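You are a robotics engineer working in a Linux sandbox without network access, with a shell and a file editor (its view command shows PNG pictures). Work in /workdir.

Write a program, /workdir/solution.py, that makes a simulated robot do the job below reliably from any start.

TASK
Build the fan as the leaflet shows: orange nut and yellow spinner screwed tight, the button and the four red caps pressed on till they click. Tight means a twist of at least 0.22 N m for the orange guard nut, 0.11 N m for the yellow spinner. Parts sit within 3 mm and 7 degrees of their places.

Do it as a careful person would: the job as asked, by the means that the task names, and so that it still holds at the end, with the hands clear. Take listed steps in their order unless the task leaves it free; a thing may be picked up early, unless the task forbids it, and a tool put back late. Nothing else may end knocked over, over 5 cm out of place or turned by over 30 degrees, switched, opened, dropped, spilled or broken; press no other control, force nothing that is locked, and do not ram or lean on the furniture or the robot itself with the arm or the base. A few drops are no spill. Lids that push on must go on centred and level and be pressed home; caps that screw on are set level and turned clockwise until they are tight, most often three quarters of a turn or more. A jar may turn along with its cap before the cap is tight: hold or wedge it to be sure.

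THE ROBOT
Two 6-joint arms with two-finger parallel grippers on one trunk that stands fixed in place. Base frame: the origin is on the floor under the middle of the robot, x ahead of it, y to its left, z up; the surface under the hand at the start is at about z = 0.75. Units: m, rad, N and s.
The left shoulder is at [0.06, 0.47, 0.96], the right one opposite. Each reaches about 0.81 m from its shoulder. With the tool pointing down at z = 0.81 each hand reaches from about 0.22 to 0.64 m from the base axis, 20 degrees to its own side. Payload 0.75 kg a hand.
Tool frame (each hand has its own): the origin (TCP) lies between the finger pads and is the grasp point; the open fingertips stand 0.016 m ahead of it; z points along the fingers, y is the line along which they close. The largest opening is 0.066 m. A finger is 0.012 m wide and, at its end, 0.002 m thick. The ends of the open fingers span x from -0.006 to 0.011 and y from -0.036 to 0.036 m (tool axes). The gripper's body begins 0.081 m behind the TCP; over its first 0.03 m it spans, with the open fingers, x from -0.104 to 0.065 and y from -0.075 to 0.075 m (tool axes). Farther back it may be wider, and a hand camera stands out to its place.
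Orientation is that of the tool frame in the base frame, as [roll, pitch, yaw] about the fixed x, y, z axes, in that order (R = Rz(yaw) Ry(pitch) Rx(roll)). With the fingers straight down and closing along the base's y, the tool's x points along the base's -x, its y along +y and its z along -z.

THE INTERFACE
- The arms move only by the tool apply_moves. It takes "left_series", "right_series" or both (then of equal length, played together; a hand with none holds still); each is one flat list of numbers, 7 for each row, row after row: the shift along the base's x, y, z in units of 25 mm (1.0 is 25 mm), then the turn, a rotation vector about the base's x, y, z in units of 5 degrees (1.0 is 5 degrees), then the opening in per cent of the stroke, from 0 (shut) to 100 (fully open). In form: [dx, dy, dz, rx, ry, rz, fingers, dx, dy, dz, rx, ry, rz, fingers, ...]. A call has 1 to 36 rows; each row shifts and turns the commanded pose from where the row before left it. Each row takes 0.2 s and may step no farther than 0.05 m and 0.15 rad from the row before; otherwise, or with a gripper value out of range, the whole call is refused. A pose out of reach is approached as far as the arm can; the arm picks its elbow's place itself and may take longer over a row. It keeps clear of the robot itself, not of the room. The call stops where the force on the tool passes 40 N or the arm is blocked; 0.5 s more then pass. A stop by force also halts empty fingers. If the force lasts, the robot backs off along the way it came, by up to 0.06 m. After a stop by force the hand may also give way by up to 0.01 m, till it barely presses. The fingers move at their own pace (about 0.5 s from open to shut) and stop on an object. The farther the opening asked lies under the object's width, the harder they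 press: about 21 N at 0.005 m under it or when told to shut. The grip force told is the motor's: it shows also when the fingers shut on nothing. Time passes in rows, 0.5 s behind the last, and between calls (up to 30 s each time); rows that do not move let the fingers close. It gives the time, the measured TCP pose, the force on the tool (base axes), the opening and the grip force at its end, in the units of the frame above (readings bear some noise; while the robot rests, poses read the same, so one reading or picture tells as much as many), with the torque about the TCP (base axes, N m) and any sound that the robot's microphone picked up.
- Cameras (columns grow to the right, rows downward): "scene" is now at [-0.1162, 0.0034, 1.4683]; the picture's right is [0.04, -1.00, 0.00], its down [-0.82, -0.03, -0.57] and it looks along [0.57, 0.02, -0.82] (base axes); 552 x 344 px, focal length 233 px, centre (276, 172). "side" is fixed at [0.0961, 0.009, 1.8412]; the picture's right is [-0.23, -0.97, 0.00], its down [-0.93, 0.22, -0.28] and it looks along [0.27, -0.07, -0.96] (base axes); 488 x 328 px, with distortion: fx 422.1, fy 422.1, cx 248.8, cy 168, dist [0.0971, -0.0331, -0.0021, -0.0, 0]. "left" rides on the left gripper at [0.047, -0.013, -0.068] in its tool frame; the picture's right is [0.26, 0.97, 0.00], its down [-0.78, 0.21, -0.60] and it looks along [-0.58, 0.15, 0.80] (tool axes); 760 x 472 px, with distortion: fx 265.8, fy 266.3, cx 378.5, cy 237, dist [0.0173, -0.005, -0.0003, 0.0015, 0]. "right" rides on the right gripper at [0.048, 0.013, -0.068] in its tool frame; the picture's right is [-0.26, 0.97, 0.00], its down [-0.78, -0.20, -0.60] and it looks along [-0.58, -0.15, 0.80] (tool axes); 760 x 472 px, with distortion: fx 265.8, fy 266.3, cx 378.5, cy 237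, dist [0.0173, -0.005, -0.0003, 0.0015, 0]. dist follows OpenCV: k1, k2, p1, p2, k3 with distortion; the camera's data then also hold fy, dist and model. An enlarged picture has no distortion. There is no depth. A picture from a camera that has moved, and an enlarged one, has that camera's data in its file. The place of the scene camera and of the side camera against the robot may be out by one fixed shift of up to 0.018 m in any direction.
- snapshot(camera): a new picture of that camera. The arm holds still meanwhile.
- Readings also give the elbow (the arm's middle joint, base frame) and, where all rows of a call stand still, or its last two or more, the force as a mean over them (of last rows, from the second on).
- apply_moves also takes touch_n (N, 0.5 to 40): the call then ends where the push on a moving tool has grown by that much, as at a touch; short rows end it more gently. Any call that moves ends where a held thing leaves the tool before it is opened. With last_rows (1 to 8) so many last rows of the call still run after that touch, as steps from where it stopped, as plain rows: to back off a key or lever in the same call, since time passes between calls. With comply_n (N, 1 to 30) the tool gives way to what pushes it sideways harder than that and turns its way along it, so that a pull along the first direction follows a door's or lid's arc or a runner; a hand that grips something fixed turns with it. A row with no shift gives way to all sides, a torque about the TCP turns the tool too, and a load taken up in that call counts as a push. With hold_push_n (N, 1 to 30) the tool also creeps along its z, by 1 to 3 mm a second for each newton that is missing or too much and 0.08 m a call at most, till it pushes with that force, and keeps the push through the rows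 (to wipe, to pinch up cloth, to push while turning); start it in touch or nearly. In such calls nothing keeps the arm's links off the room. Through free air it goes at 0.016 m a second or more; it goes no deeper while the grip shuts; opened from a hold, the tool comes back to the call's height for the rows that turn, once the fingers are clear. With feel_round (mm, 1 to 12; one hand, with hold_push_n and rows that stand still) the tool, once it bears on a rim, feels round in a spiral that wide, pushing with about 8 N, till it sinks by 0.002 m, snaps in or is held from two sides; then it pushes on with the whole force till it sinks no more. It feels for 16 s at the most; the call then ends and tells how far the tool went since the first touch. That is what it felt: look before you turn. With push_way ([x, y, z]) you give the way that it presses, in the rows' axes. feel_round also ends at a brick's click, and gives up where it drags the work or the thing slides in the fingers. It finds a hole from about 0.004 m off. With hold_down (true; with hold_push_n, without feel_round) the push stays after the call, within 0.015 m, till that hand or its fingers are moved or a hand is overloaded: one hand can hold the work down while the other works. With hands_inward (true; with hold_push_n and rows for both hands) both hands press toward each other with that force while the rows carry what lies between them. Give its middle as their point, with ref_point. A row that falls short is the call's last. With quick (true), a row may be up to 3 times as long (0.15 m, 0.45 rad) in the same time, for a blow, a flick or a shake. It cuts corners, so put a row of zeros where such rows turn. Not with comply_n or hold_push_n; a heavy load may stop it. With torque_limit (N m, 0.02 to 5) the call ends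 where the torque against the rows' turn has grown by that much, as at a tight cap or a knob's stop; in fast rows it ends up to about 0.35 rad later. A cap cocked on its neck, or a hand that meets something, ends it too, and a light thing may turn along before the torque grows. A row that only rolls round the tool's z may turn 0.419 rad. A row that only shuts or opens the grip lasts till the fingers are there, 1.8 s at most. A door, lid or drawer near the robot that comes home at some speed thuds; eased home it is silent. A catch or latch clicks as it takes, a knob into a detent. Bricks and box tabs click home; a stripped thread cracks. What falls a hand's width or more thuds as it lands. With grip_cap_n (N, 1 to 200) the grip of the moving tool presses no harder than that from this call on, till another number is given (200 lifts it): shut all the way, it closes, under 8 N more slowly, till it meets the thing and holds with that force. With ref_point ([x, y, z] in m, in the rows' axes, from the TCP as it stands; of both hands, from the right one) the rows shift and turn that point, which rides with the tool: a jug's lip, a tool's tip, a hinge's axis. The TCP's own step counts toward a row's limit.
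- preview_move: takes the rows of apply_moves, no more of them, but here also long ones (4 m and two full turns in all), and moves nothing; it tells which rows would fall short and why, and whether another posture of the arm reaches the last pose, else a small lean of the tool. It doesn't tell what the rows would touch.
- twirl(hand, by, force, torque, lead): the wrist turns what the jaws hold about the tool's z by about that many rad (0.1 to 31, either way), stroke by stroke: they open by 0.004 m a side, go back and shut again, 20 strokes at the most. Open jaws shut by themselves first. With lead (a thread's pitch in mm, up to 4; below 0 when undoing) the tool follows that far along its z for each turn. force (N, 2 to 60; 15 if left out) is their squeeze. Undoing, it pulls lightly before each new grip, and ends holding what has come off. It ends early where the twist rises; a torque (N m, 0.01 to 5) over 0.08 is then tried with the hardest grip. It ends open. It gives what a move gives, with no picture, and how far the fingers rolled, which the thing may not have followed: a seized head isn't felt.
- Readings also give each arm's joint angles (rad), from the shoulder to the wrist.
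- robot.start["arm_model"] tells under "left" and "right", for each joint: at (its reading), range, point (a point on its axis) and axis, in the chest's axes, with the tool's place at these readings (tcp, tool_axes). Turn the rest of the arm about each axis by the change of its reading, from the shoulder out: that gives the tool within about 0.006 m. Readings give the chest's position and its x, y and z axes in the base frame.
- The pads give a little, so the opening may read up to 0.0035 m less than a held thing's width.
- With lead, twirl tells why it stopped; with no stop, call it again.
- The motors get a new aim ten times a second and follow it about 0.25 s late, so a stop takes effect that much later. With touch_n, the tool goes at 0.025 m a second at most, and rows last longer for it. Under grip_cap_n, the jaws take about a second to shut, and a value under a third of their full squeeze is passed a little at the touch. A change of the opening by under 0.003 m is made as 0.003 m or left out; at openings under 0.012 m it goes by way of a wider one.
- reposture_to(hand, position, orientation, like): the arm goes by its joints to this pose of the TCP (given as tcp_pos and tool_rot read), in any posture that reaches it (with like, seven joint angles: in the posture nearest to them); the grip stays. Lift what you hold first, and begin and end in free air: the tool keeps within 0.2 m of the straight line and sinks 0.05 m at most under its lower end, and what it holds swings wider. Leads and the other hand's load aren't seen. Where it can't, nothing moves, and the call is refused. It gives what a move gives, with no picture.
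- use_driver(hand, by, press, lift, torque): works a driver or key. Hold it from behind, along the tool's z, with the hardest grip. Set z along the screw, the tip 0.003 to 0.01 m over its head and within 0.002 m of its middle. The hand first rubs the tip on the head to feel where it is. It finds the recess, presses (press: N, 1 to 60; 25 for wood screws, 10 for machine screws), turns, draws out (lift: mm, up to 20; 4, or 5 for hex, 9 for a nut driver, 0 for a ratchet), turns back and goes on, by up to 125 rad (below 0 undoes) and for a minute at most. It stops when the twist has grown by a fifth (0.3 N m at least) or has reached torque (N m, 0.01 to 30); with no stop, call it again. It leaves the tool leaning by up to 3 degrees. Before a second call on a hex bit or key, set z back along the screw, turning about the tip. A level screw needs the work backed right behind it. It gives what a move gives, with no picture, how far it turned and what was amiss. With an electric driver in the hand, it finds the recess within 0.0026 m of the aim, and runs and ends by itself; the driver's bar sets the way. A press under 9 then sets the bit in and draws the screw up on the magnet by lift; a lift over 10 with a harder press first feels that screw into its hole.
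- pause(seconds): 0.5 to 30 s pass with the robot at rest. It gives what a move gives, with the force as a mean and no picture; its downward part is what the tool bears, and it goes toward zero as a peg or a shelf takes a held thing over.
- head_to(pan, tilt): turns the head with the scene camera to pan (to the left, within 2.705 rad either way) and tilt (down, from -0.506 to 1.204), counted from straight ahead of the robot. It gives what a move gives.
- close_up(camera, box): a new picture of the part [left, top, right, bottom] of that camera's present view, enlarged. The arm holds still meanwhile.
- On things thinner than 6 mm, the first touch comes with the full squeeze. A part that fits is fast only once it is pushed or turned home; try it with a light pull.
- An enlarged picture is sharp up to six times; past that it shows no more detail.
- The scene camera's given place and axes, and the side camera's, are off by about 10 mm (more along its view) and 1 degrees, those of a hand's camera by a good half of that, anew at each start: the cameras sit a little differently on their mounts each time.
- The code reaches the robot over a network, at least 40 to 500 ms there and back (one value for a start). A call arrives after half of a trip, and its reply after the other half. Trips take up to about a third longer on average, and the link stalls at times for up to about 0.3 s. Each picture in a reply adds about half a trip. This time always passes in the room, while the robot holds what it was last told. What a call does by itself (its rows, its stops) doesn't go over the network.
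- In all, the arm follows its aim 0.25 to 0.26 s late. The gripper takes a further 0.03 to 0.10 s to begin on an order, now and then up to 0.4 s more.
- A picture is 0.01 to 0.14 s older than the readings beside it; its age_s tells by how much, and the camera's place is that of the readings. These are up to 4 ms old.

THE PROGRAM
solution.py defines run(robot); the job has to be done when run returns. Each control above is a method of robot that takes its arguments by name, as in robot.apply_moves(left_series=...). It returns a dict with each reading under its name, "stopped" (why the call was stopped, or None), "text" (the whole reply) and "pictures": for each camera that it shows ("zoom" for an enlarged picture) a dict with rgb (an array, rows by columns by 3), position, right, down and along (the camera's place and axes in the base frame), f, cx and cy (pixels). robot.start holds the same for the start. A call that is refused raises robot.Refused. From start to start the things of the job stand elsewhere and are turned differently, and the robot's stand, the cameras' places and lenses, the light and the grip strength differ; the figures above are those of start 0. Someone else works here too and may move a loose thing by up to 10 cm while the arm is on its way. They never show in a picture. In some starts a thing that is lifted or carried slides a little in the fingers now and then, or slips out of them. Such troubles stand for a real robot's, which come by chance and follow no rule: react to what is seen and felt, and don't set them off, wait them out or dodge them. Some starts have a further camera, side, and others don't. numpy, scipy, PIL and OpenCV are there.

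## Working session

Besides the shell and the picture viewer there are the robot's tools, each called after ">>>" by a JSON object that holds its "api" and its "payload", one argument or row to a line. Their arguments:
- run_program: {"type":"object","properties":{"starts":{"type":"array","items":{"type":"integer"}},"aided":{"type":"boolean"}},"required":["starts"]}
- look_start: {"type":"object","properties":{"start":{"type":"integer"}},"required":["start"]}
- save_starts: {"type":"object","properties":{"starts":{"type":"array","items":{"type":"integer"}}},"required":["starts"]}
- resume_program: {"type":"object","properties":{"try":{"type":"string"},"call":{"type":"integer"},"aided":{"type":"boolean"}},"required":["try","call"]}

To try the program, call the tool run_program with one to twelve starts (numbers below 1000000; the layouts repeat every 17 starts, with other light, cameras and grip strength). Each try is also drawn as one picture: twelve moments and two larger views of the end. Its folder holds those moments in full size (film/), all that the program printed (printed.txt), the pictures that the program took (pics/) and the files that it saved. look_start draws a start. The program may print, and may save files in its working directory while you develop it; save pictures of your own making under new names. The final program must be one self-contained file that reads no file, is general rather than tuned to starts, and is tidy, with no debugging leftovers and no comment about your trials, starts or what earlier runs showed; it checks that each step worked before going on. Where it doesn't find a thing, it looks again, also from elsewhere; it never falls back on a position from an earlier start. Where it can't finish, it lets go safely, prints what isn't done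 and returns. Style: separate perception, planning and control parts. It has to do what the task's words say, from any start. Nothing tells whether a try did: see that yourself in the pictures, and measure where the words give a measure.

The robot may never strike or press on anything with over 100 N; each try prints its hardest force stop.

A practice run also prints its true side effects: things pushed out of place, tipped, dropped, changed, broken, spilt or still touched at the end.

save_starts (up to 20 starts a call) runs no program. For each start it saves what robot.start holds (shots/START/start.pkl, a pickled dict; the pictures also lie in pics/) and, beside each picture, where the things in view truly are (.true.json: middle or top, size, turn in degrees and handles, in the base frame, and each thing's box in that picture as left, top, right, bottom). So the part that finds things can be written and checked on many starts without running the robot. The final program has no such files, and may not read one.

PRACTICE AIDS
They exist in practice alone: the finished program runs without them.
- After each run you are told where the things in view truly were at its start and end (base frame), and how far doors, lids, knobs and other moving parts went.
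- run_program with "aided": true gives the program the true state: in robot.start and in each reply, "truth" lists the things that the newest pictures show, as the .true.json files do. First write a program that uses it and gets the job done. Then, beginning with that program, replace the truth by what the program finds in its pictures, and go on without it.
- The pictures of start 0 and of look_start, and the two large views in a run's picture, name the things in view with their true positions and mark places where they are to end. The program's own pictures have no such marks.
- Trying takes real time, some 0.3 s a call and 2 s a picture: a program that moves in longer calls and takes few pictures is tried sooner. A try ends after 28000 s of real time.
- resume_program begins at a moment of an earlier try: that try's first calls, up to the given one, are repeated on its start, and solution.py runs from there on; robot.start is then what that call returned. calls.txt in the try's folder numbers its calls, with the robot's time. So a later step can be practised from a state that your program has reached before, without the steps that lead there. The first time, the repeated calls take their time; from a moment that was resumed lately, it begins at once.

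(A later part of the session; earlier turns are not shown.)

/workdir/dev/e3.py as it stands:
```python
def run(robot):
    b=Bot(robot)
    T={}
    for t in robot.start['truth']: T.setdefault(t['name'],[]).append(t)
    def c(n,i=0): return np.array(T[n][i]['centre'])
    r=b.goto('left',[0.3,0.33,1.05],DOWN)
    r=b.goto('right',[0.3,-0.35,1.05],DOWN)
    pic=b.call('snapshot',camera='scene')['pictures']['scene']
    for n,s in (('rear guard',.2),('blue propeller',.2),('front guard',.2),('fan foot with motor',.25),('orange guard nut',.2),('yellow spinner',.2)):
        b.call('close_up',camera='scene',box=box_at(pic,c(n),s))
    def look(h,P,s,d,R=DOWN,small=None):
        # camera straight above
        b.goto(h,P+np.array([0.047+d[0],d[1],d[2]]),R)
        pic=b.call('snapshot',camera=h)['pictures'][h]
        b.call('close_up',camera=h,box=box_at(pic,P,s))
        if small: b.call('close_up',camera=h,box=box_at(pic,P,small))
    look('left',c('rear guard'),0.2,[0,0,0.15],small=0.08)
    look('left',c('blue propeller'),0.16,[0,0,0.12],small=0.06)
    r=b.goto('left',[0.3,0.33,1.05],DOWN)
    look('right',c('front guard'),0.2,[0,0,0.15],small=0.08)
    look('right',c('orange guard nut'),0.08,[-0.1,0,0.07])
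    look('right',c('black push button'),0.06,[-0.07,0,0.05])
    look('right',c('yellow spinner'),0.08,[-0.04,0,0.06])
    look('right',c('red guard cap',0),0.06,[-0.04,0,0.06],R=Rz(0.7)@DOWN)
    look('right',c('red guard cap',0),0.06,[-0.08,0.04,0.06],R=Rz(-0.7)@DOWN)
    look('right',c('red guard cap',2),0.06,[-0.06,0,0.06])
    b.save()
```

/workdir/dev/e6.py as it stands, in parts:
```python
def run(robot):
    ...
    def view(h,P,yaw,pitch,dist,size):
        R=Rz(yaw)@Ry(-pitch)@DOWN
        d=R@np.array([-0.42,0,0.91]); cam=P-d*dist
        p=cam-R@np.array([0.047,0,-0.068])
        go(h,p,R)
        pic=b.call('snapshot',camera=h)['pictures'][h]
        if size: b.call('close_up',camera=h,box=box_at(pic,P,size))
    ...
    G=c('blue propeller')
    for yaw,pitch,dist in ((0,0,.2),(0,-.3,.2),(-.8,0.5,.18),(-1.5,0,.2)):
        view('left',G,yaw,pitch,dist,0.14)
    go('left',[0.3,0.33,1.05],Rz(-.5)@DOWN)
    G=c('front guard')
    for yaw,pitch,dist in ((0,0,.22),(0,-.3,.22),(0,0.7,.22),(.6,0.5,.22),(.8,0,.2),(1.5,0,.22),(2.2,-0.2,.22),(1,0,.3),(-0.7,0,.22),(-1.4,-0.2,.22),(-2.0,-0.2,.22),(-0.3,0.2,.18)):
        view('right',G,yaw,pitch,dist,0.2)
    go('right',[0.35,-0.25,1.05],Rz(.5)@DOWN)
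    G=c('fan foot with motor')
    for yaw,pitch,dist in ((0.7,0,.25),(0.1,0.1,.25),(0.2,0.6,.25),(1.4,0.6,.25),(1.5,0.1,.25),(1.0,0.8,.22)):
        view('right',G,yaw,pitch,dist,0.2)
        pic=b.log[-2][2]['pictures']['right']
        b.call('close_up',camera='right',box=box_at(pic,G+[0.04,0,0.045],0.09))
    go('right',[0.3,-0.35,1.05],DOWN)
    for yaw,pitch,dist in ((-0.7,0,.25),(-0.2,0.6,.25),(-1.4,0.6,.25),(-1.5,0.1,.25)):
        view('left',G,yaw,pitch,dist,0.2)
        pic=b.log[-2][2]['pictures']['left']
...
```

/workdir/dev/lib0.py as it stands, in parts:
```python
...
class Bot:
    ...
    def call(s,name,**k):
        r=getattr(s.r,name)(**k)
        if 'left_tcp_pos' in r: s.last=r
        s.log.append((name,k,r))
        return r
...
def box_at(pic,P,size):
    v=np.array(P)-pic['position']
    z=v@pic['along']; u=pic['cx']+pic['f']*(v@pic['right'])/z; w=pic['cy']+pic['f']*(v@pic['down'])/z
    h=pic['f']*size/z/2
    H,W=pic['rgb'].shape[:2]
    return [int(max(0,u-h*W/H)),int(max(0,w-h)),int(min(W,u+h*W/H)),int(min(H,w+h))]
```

View /workdir/tmp/m.png

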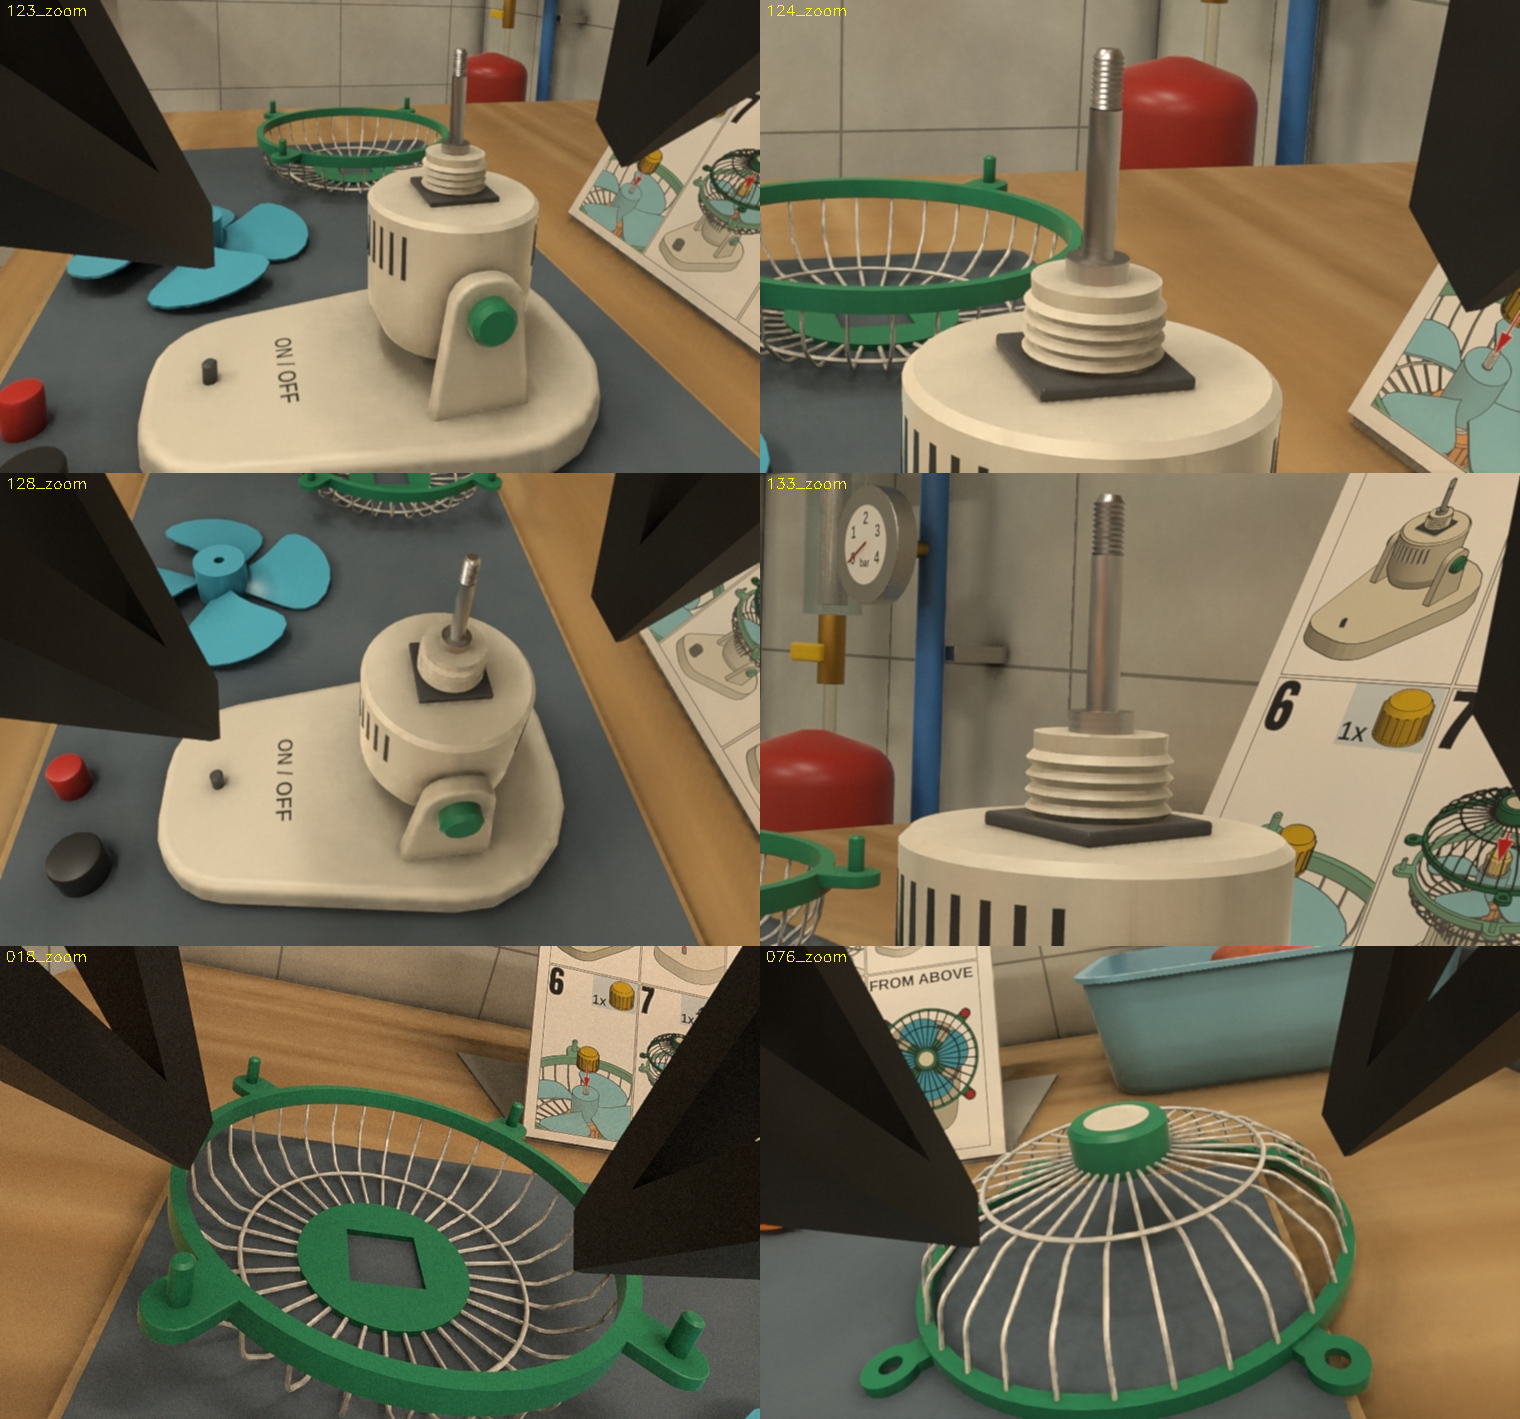

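>>> {"api": "save_starts", "payload": {
  "starts": [17,18,19,20,21,22,23,24,25,26,27,28,29,30,31,32,33,34,35,36]
}}

```text
shots/17: start.pkl, pics/000_scene.true.json, pics/000_right.true.json, pics/000_left.true.json, pics/000_side.true.json
shots/18: start.pkl, pics/000_scene.true.json, pics/000_right.true.json, pics/000_left.true.json, pics/000_side.true.json
shots/19: start.pkl, pics/000_scene.true.json, pics/000_right.true.json, pics/000_left.true.json, pics/000_side.true.json
shots/20: start.pkl, pics/000_scene.true.json, pics/000_right.true.json, pics/000_left.true.json, pics/000_side.true.json
shots/21: start.pkl, pics/000_scene.true.json, pics/000_right.true.json, pics/000_left.true.json, pics/000_side.true.json
shots/22: start.pkl, pics/000_scene.true.json, pics/000_right.true.json, pics/000_left.true.json, pics/000_side.true.json
shots/23: start.pkl, pics/000_scene.true.json, pics/000_right.true.json, pics/000_left.true.json, pics/000_side.true.json
shots/24: start.pkl, pics/000_scene.true.json, pics/000_right.true.json, pics/000_left.true.json, pics/000_side.true.json
shots/25: start.pkl, pics/000_scene.true.json, pics/000_right.true.json, pics/000_left.true.json, pics/000_side.true.json
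shots/26: start.pkl, pics/000_scene.true.json, pics/000_right.true.json, pics/000_left.true.json, pics/000_side.true.json
shots/27: start.pkl, pics/000_scene.true.json, pics/000_right.true.json, pics/000_left.true.json, pics/000_side.true.json
shots/28: start.pkl, pics/000_scene.true.json, pics/000_right.true.json, pics/000_left.true.json, pics/000_side.true.json
shots/29: start.pkl, pics/000_scene.true.json, pics/000_right.true.json, pics/000_left.true.json, pics/000_side.true.json
shots/30: start.pkl, pics/000_scene.true.json, pics/000_right.true.json, pics/000_left.true.json, pics/000_side.true.json
shots/31: start.pkl, pics/000_scene.true.json, pics/000_right.true.json, pics/000_left.true.json, pics/000_side.true.json
shots/32: start.pkl, pics/000_scene.true.json, pics/000_right.true.json, pics/000_left.true.json, pics/000_side.true.json
shots/33: start.pkl, pics/000_scene.true.json, pics/000_right.true.json, pics/000_left.true.json, pics/000_side.true.json
shots/34: start.pkl, pics/000_scene.true.json, pics/000_right.true.json, pics/000_left.true.json, pics/000_side.true.json
shots/35: start.pkl, pics/000_scene.true.json, pics/000_right.true.json, pics/000_left.true.json, pics/000_side.true.json
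shots/36: start.pkl, pics/000_scene.true.json, pics/000_right.true.json, pics/000_left.true.json, pics/000_side.true.json
```

>>> {"api": "save_starts", "payload": {
  "starts": [37,38,39,40,41,42,43,44,45,46,47,48,49,50,51,52,53,54,55,56]
}}

```text
shots/37: start.pkl, pics/000_scene.true.json, pics/000_right.true.json, pics/000_left.true.json, pics/000_side.true.json
shots/38: start.pkl, pics/000_scene.true.json, pics/000_right.true.json, pics/000_left.true.json, pics/000_side.true.json
shots/39: start.pkl, pics/000_scene.true.json, pics/000_right.true.json, pics/000_left.true.json, pics/000_side.true.json
shots/40: start.pkl, pics/000_scene.true.json, pics/000_right.true.json, pics/000_left.true.json, pics/000_side.true.json
shots/41: start.pkl, pics/000_scene.true.json, pics/000_right.true.json, pics/000_left.true.json, pics/000_side.true.json
shots/42: start.pkl, pics/000_scene.true.json, pics/000_right.true.json, pics/000_left.true.json, pics/000_side.true.json
shots/43: start.pkl, pics/000_scene.true.json, pics/000_right.true.json, pics/000_left.true.json, pics/000_side.true.json
shots/44: start.pkl, pics/000_scene.true.json, pics/000_right.true.json, pics/000_left.true.json, pics/000_side.true.json
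shots/45: start.pkl, pics/000_scene.true.json, pics/000_right.true.json, pics/000_left.true.json, pics/000_side.true.json
shots/46: start.pkl, pics/000_scene.true.json, pics/000_right.true.json, pics/000_left.true.json, pics/000_side.true.json
shots/47: start.pkl, pics/000_scene.true.json, pics/000_right.true.json, pics/000_left.true.json, pics/000_side.true.json
shots/48: start.pkl, pics/000_scene.true.json, pics/000_right.true.json, pics/000_left.true.json, pics/000_side.true.json
shots/49: start.pkl, pics/000_scene.true.json, pics/000_right.true.json, pics/000_left.true.json, pics/000_side.true.json
shots/50: start.pkl, pics/000_scene.true.json, pics/000_right.true.json, pics/000_left.true.json, pics/000_side.true.json
shots/51: start.pkl, pics/000_scene.true.json, pics/000_right.true.json, pics/000_left.true.json, pics/000_side.true.json
shots/52: start.pkl, pics/000_scene.true.json, pics/000_right.true.json, pics/000_left.true.json, pics/000_side.true.json
shots/53: start.pkl, pics/000_scene.true.json, pics/000_right.true.json, pics/000_left.true.json, pics/000_side.true.json
shots/54: start.pkl, pics/000_scene.true.json, pics/000_right.true.json, pics/000_left.true.json, pics/000_side.true.json
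shots/55: start.pkl, pics/000_scene.true.json, pics/000_right.true.json, pics/000_left.true.json, pics/000_side.true.json
shots/56: start.pkl, pics/000_scene.true.json, pics/000_right.true.json, pics/000_left.true.json, pics/000_side.true.json
```

```bash
cd /workdir; python3 - <<'EOF'
import pickle,cv2,numpy as np,json
ims=[]
for s in range(57):
    d=pickle.load(open(f'shots/{s}/start.pkl','rb'))
    p=d['pictures']
    if s>=17:
        t={x['name']:x for x in json.load(open(f'shots/{s}/pics/000_scene.true.json'))['things']}
        print(s,s%17,len(p),p['right']['f'],p['right']['rgb'].shape,p['scene']['f'],p['scene']['rgb'].shape,t['fan foot with motor']['centre'],t['fan foot with motor']['yaw'],t['fan parts board']['centre'],t.get('orange guard nut',{}).get('centre'))
    im=cv2.resize(p['right']['rgb'],None,fx=.33,fy=.33,interpolation=cv2.INTER_AREA)
    cv2.putText(im,str(s),(5,150),0,0.6,(255,255,0),2)
    ims.append(im)
M=np.vstack([np.hstack(ims[i*8:i*8+8]) for i in range(7)])
cv2.imwrite('tmp/m.png',M[:,:,::-1])
EOF
```

```text
17 0 4 265.8 (472, 760, 3) 243.3 (344, 552, 3) [0.523, -0.029, 0.835] -69.0 [0.445, 0.01, 0.754] [0.57, -0.19, 0.764]
18 1 4 265.8 (472, 760, 3) 242.9 (344, 552, 3) [0.57, 0.133, 0.835] 93.0 [0.495, 0.16, 0.754] [0.585, 0.018, 0.764]
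19 2 4 265.8 (472, 760, 3) 211.3 (344, 552, 3) [0.505, 0.162, 0.835] -90.0 [0.495, 0.16, 0.754] [0.554, -0.015, 0.764]
20 3 4 265.8 (472, 760, 3) 262.8 (344, 552, 3) [0.504, 0.065, 0.835] -90.0 [0.494, 0.063, 0.754] [0.626, -0.086, 0.764]
21 4 4 265.8 (472, 760, 3) 256.1 (344, 552, 3) [0.537, 0.087, 0.835] 96.0 [0.445, 0.11, 0.754] [0.543, -0.03, 0.764]
22 5 4 265.8 (472, 760, 3) 206.6 (344, 552, 3) [0.53, 0.045, 0.835] -88.0 [0.545, 0.06, 0.754] [0.67, -0.108, 0.764]
23 6 4 265.8 (472, 760, 3) 270.8 (344, 552, 3) [0.456, -0.039, 0.835] -90.0 [0.445, -0.04, 0.754] [0.515, -0.185, 0.764]
24 7 4 265.8 (472, 760, 3) 209.1 (344, 552, 3) [0.486, 0.095, 0.835] 82.0 [0.495, 0.11, 0.754] [0.586, -0.041, 0.764]
25 8 4 265.8 (472, 760, 3) 242.5 (344, 552, 3) [0.556, 0.011, 0.835] -90.0 [0.545, 0.01, 0.754] [0.615, -0.135, 0.764]
26 9 4 265.8 (472, 760, 3) 278.4 (344, 552, 3) [0.456, -0.039, 0.835] -90.0 [0.445, -0.04, 0.754] [0.586, -0.182, 0.764]
27 10 4 265.8 (472, 760, 3) 270.7 (344, 552, 3) [0.505, 0.112, 0.835] -90.0 [0.495, 0.11, 0.754] [0.595, -0.046, 0.764]
28 11 4 265.8 (472, 760, 3) 227.0 (344, 552, 3) [0.527, 0.018, 0.835] 179.0 [0.445, 0.01, 0.754] [0.517, -0.181, 0.764]
29 12 4 265.8 (472, 760, 3) 274.5 (344, 552, 3) [0.536, 0.165, 0.835] -90.0 [0.445, 0.16, 0.754] [0.544, -0.009, 0.764]
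30 13 4 265.8 (472, 760, 3) 281.0 (344, 552, 3) [0.456, 0.161, 0.835] -90.0 [0.445, 0.16, 0.754] [0.558, 0.009, 0.764]
31 14 4 265.8 (472, 760, 3) 217.5 (344, 552, 3) [0.456, 0.111, 0.835] -90.0 [0.445, 0.11, 0.754] [0.582, -0.105, 0.764]
32 15 4 265.8 (472, 760, 3) 227.4 (344, 552, 3) [0.456, 0.061, 0.835] -90.0 [0.445, 0.06, 0.754] [0.569, -0.093, 0.764]
33 16 4 265.8 (472, 760, 3) 217.5 (344, 552, 3) [0.456, 0.011, 0.835] -90.0 [0.445, 0.01, 0.754] [0.607, -0.137, 0.763]
34 0 4 265.8 (472, 760, 3) 220.4 (344, 552, 3) [0.523, -0.029, 0.835] -69.0 [0.445, 0.01, 0.754] [0.57, -0.19, 0.764]
35 1 4 265.8 (472, 760, 3) 259.3 (344, 552, 3) [0.571, 0.133, 0.835] 93.0 [0.495, 0.16, 0.754] [0.585, 0.018, 0.764]
36 2 4 265.8 (472, 760, 3) 225.9 (344, 552, 3) [0.506, 0.161, 0.835] -90.0 [0.495, 0.16, 0.754] [0.554, -0.015, 0.764]
37 3 4 265.8 (472, 760, 3) 211.8 (344, 552, 3) [0.504, 0.065, 0.835] -90.0 [0.494, 0.063, 0.754] [0.626, -0.086, 0.764]
38 4 4 265.8 (472, 760, 3) 242.2 (344, 552, 3) [0.537, 0.087, 0.835] 96.0 [0.445, 0.11, 0.754] [0.543, -0.03, 0.764]
39 5 4 265.8 (472, 760, 3) 256.5 (344, 552, 3) [0.53, 0.045, 0.835] -88.0 [0.545, 0.06, 0.754] [0.67, -0.108, 0.764]
40 6 4 265.8 (472, 760, 3) 221.8 (344, 552, 3) [0.456, -0.039, 0.835] -90.0 [0.445, -0.04, 0.754] [0.515, -0.185, 0.764]
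41 7 4 265.8 (472, 760, 3) 278.6 (344, 552, 3) [0.486, 0.095, 0.835] 82.0 [0.495, 0.11, 0.754] [0.586, -0.041, 0.764]
42 8 4 265.8 (472, 760, 3) 216.5 (344, 552, 3) [0.556, 0.011, 0.835] -90.0 [0.545, 0.01, 0.754] [0.615, -0.135, 0.764]
43 9 4 265.8 (472, 760, 3) 271.5 (344, 552, 3) [0.456, -0.039, 0.835] -90.0 [0.445, -0.04, 0.754] [0.586, -0.182, 0.764]
44 10 4 265.8 (472, 760, 3) 217.0 (344, 552, 3) [0.506, 0.111, 0.835] -90.0 [0.495, 0.11, 0.754] [0.595, -0.046, 0.764]
45 11 4 265.8 (472, 760, 3) 245.6 (344, 552, 3) [0.527, 0.018, 0.835] 179.0 [0.445, 0.01, 0.754] [0.517, -0.181, 0.764]
46 12 4 265.8 (472, 760, 3) 206.3 (344, 552, 3) [0.536, 0.165, 0.835] -90.0 [0.445, 0.16, 0.754] [0.544, -0.009, 0.764]
47 13 4 265.8 (472, 760, 3) 210.9 (344, 552, 3) [0.456, 0.161, 0.835] -90.0 [0.445, 0.16, 0.754] [0.558, 0.009, 0.764]Traceback (most recent call last):
  File "<stdin>", line 8, in <module>
KeyError: 'fan parts board'
```

View /workdir/tmp/m.png

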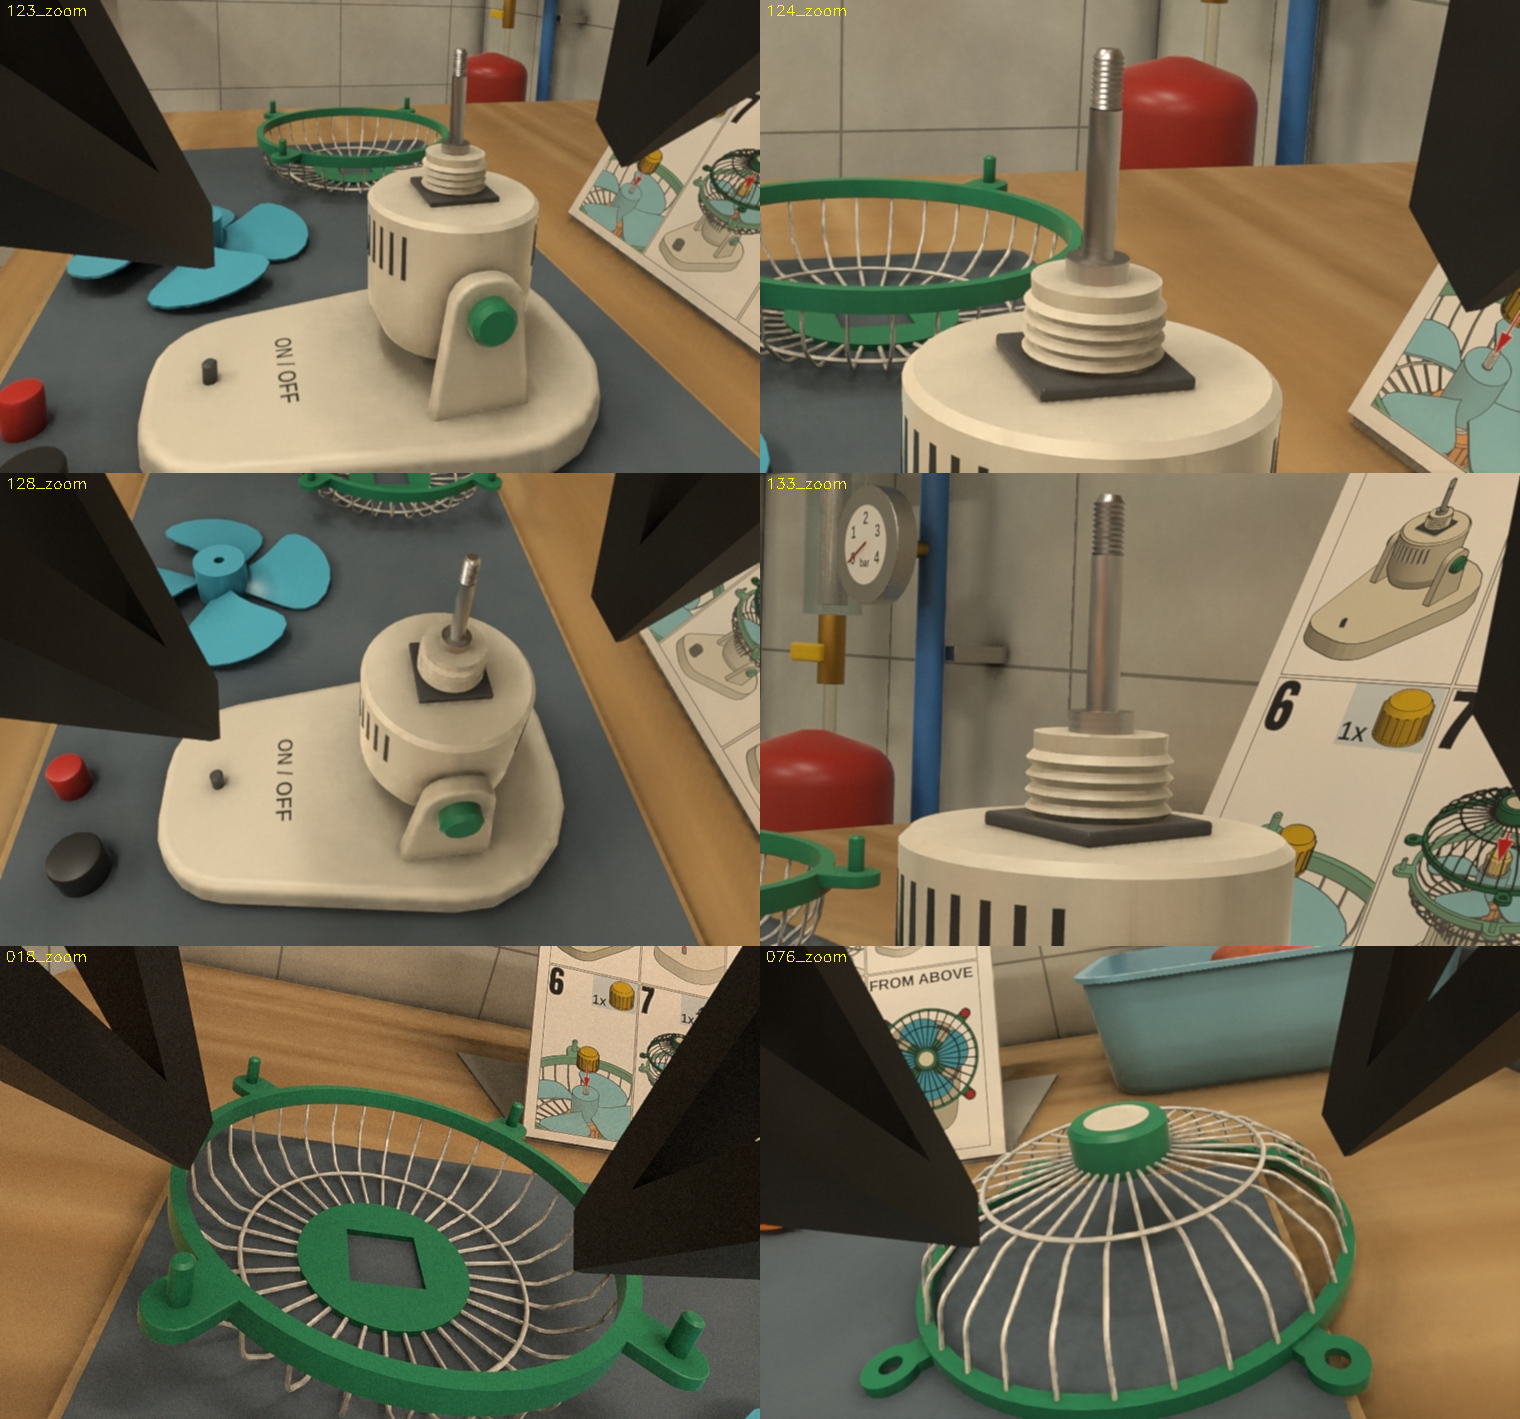

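```bash
cd /workdir; python3 - <<'EOF'
import pickle,cv2,numpy as np,json
ims=[]
for s in range(56):
    d=pickle.load(open(f'shots/{s}/start.pkl','rb'))
    p=d['pictures']
    im=cv2.resize(p['right']['rgb'],None,fx=.3,fy=.3,interpolation=cv2.INTER_AREA)
    cv2.putText(im,str(s),(5,135),0,0.6,(255,255,0),2)
    ims.append(im)
M=np.vstack([np.hstack(ims[i*8:i*8+8]) for i in range(7)])
cv2.imwrite('tmp/m.png',M[:,:,::-1])
EOF
```

```text
(no output)
```

View /workdir/tmp/m.png

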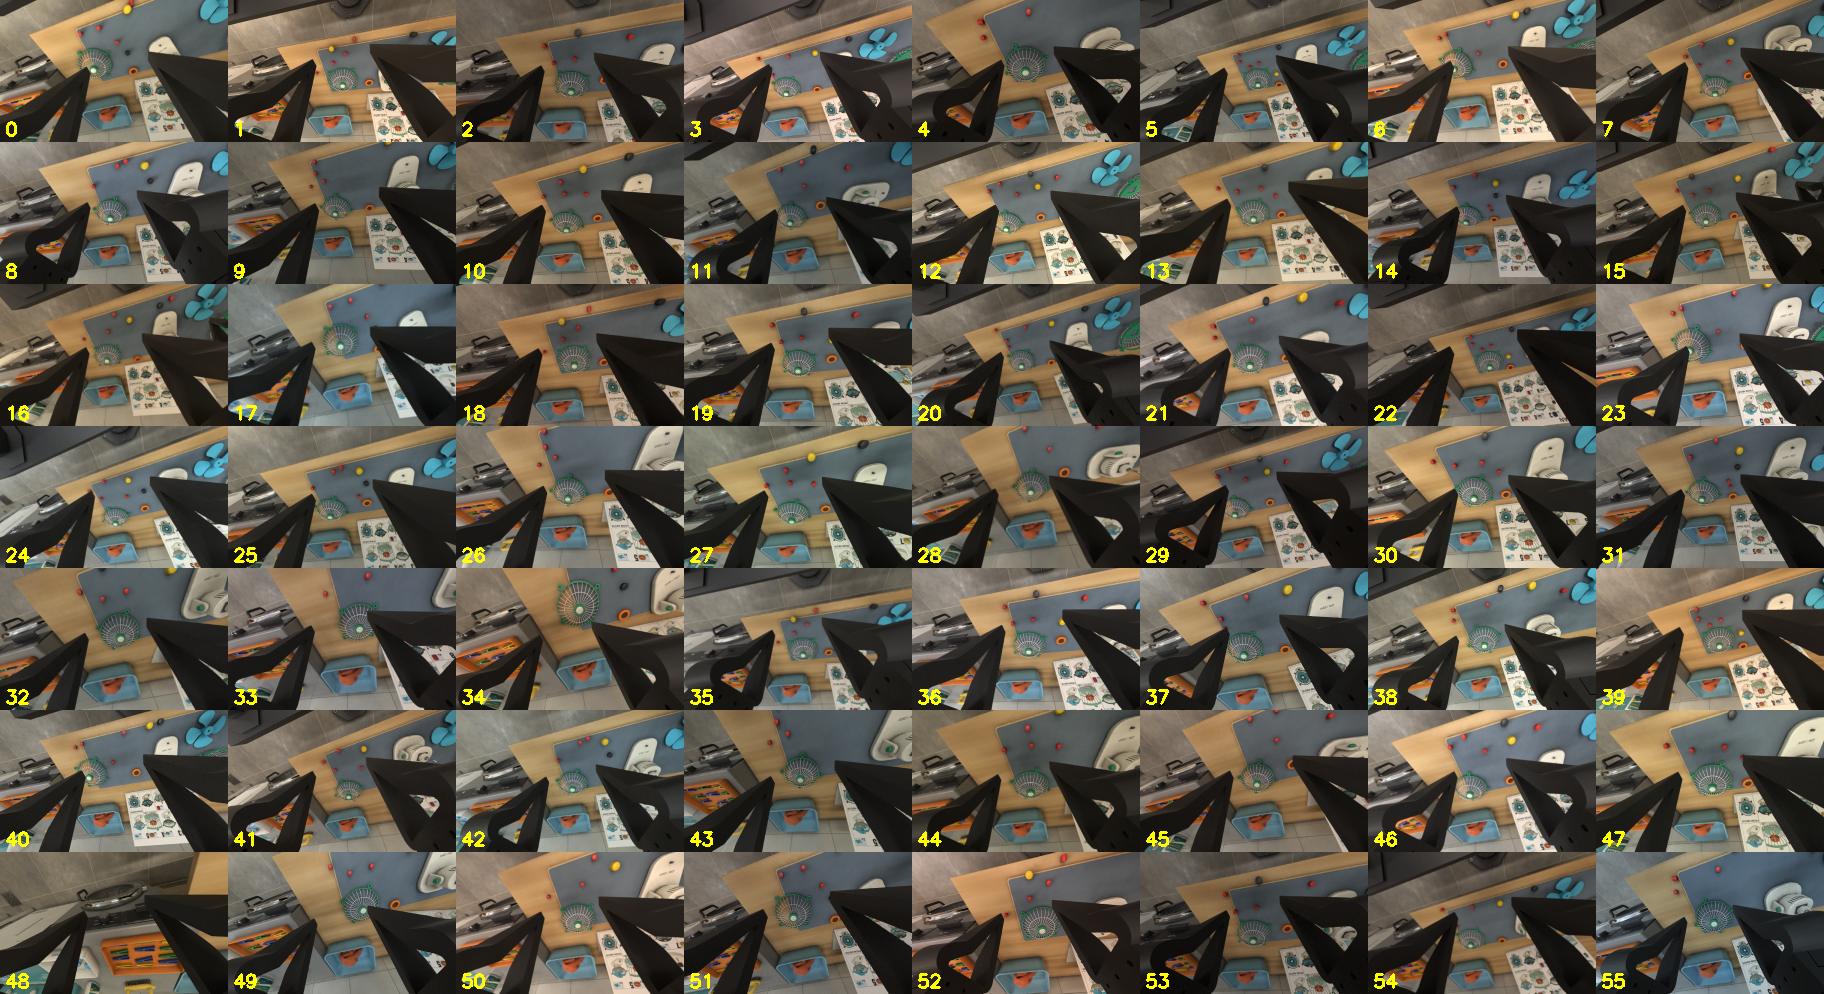

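```bash
cd /workdir; python3 - <<'EOF'
import pickle,cv2,numpy as np,json,glob
np.set_printoptions(precision=2,suppress=True,linewidth=200)
H=np.zeros((500,600)); mats=[]; P=[]
for s in range(57):
    d=pickle.load(open(f'shots/{s}/start.pkl','rb'))
    P.append(d['left_tcp_pos']+d['right_tcp_pos'])
    if abs(abs(d['right_tool_rot'][2])-3.14)>.1 or abs(abs(d['left_tool_rot'][2])-3.14)>.1 or s==48: print(s,d['left_tcp_pos'],d['left_tool_rot'],d['right_tcp_pos'],d['right_tool_rot'],d['head pan, tilt'],d['left_joint angles'],d['right_joint angles'],d['chest position'])
    B=[t for f in glob.glob(f'shots/{s%17}/pics/*.true.json') for t in json.load(open(f))['things'] if t['name']=='fan parts board'][0]['centre']
    for c in ('left','right','scene'):
        p=d['pictures'][c]; im=cv2.GaussianBlur(p['rgb'].astype(np.float32),(0,0),0.8)
        g=np.mgrid[-.13:.13:30j,-.37:.37:70j].reshape(2,-1).T
        X=np.c_[g+B[:2],np.full(len(g),.757)]-p['position']
        z=X@p['along'];u=(p['cx']+p['f']*X@p['right']/z).astype(int);v=(p['cy']+p['f']*X@p['down']/z).astype(int)
        ok=(z>0)&(u>=0)&(v>=0)&(u<im.shape[1])&(v<im.shape[0])
        px=im[v[ok],u[ok]]; px=px[px.mean(1)>55]
        if len(px)<200: continue
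        m=np.median(px,0); mats.append(m)
        x0,x1,y0,y1=u[ok].min(),u[ok].max(),v[ok].min(),v[ok].max()
        if c=='scene': continue
        w=(im[y0:y1,x0:x1]*np.array([85,95,103])/m).reshape(-1,3); w=w[w.max(1)>60]
        l=np.log(w+10); U=l[:,0]-l[:,1]; V=l[:,2]-l[:,1]
        H+=np.histogram2d(V,U,bins=(500,600),range=((-2,.5),(-1.5,1.5)))[0]
mats=np.array(mats); print(np.percentile(mats,[0,5,50,95,100],axis=0)); l=np.log(mats); print(np.percentile(np.c_[l[:,0]-l[:,1],l[:,2]-l[:,1]],[0,5,50,95,100],axis=0))
print(np.percentile(P,[0,5,50,95,100],axis=0))
I=cv2.applyColorMap((np.log1p(H)/np.log1p(H.max())*255*1.3).clip(0,255).astype(np.uint8),cv2.COLORMAP_INFERNO)
I=cv2.resize(I,None,fx=1.6,fy=1.6)
for u in np.arange(-1.5,1.5,.5): x=int((u+1.5)*320); cv2.line(I,(x,0),(x,800),(90,90,90)); cv2.putText(I,f'{u:.1f}',(x,12),0,.45,(255,255,255))
for v in np.arange(-2,.5,.5): y=int((v+2)*320); cv2.line(I,(0,y),(960,y),(90,90,90)); cv2.putText(I,f'{v:.1f}',(0,y+26),0,.45,(255,255,255))
cv2.imwrite('tmp/m.png',I)
EOF
```

```text
48 [0.3342, 0.1135, 0.9935] [3.124, -0.014, 3.138] [0.3238, -0.7169, 0.983] [3.124, -0.021, 3.14] [-0.023, 0.719] [0.915, 0.339, 0.0, 1.332, 0.002, 1.494, 0.911] [-0.752, 0.054, 0.0, 1.765, -0.002, 1.351, -0.75] [0.0001, 0.0001, 0.9601]
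[[ 60.16  70.14  71.62]
 [ 71.09  78.97  78.31]
 [ 84.42  93.51  94.74]
 [103.85 116.81 122.03]
 [110.74 130.29 131.78]]
[[-0.28 -0.11]
 [-0.17 -0.06]
 [-0.1   0.02]
 [-0.04  0.07]
 [ 0.01  0.15]]
[[ 0.26 -0.    0.99  0.27 -0.72  0.98]
 [ 0.27  0.01  0.99  0.27 -0.35  0.99]
 [ 0.33  0.1   1.02  0.33 -0.18  1.06]
 [ 0.36  0.22  1.08  0.4  -0.08  1.11]
 [ 0.43  0.3   1.12  0.42 -0.06  1.12]]
```

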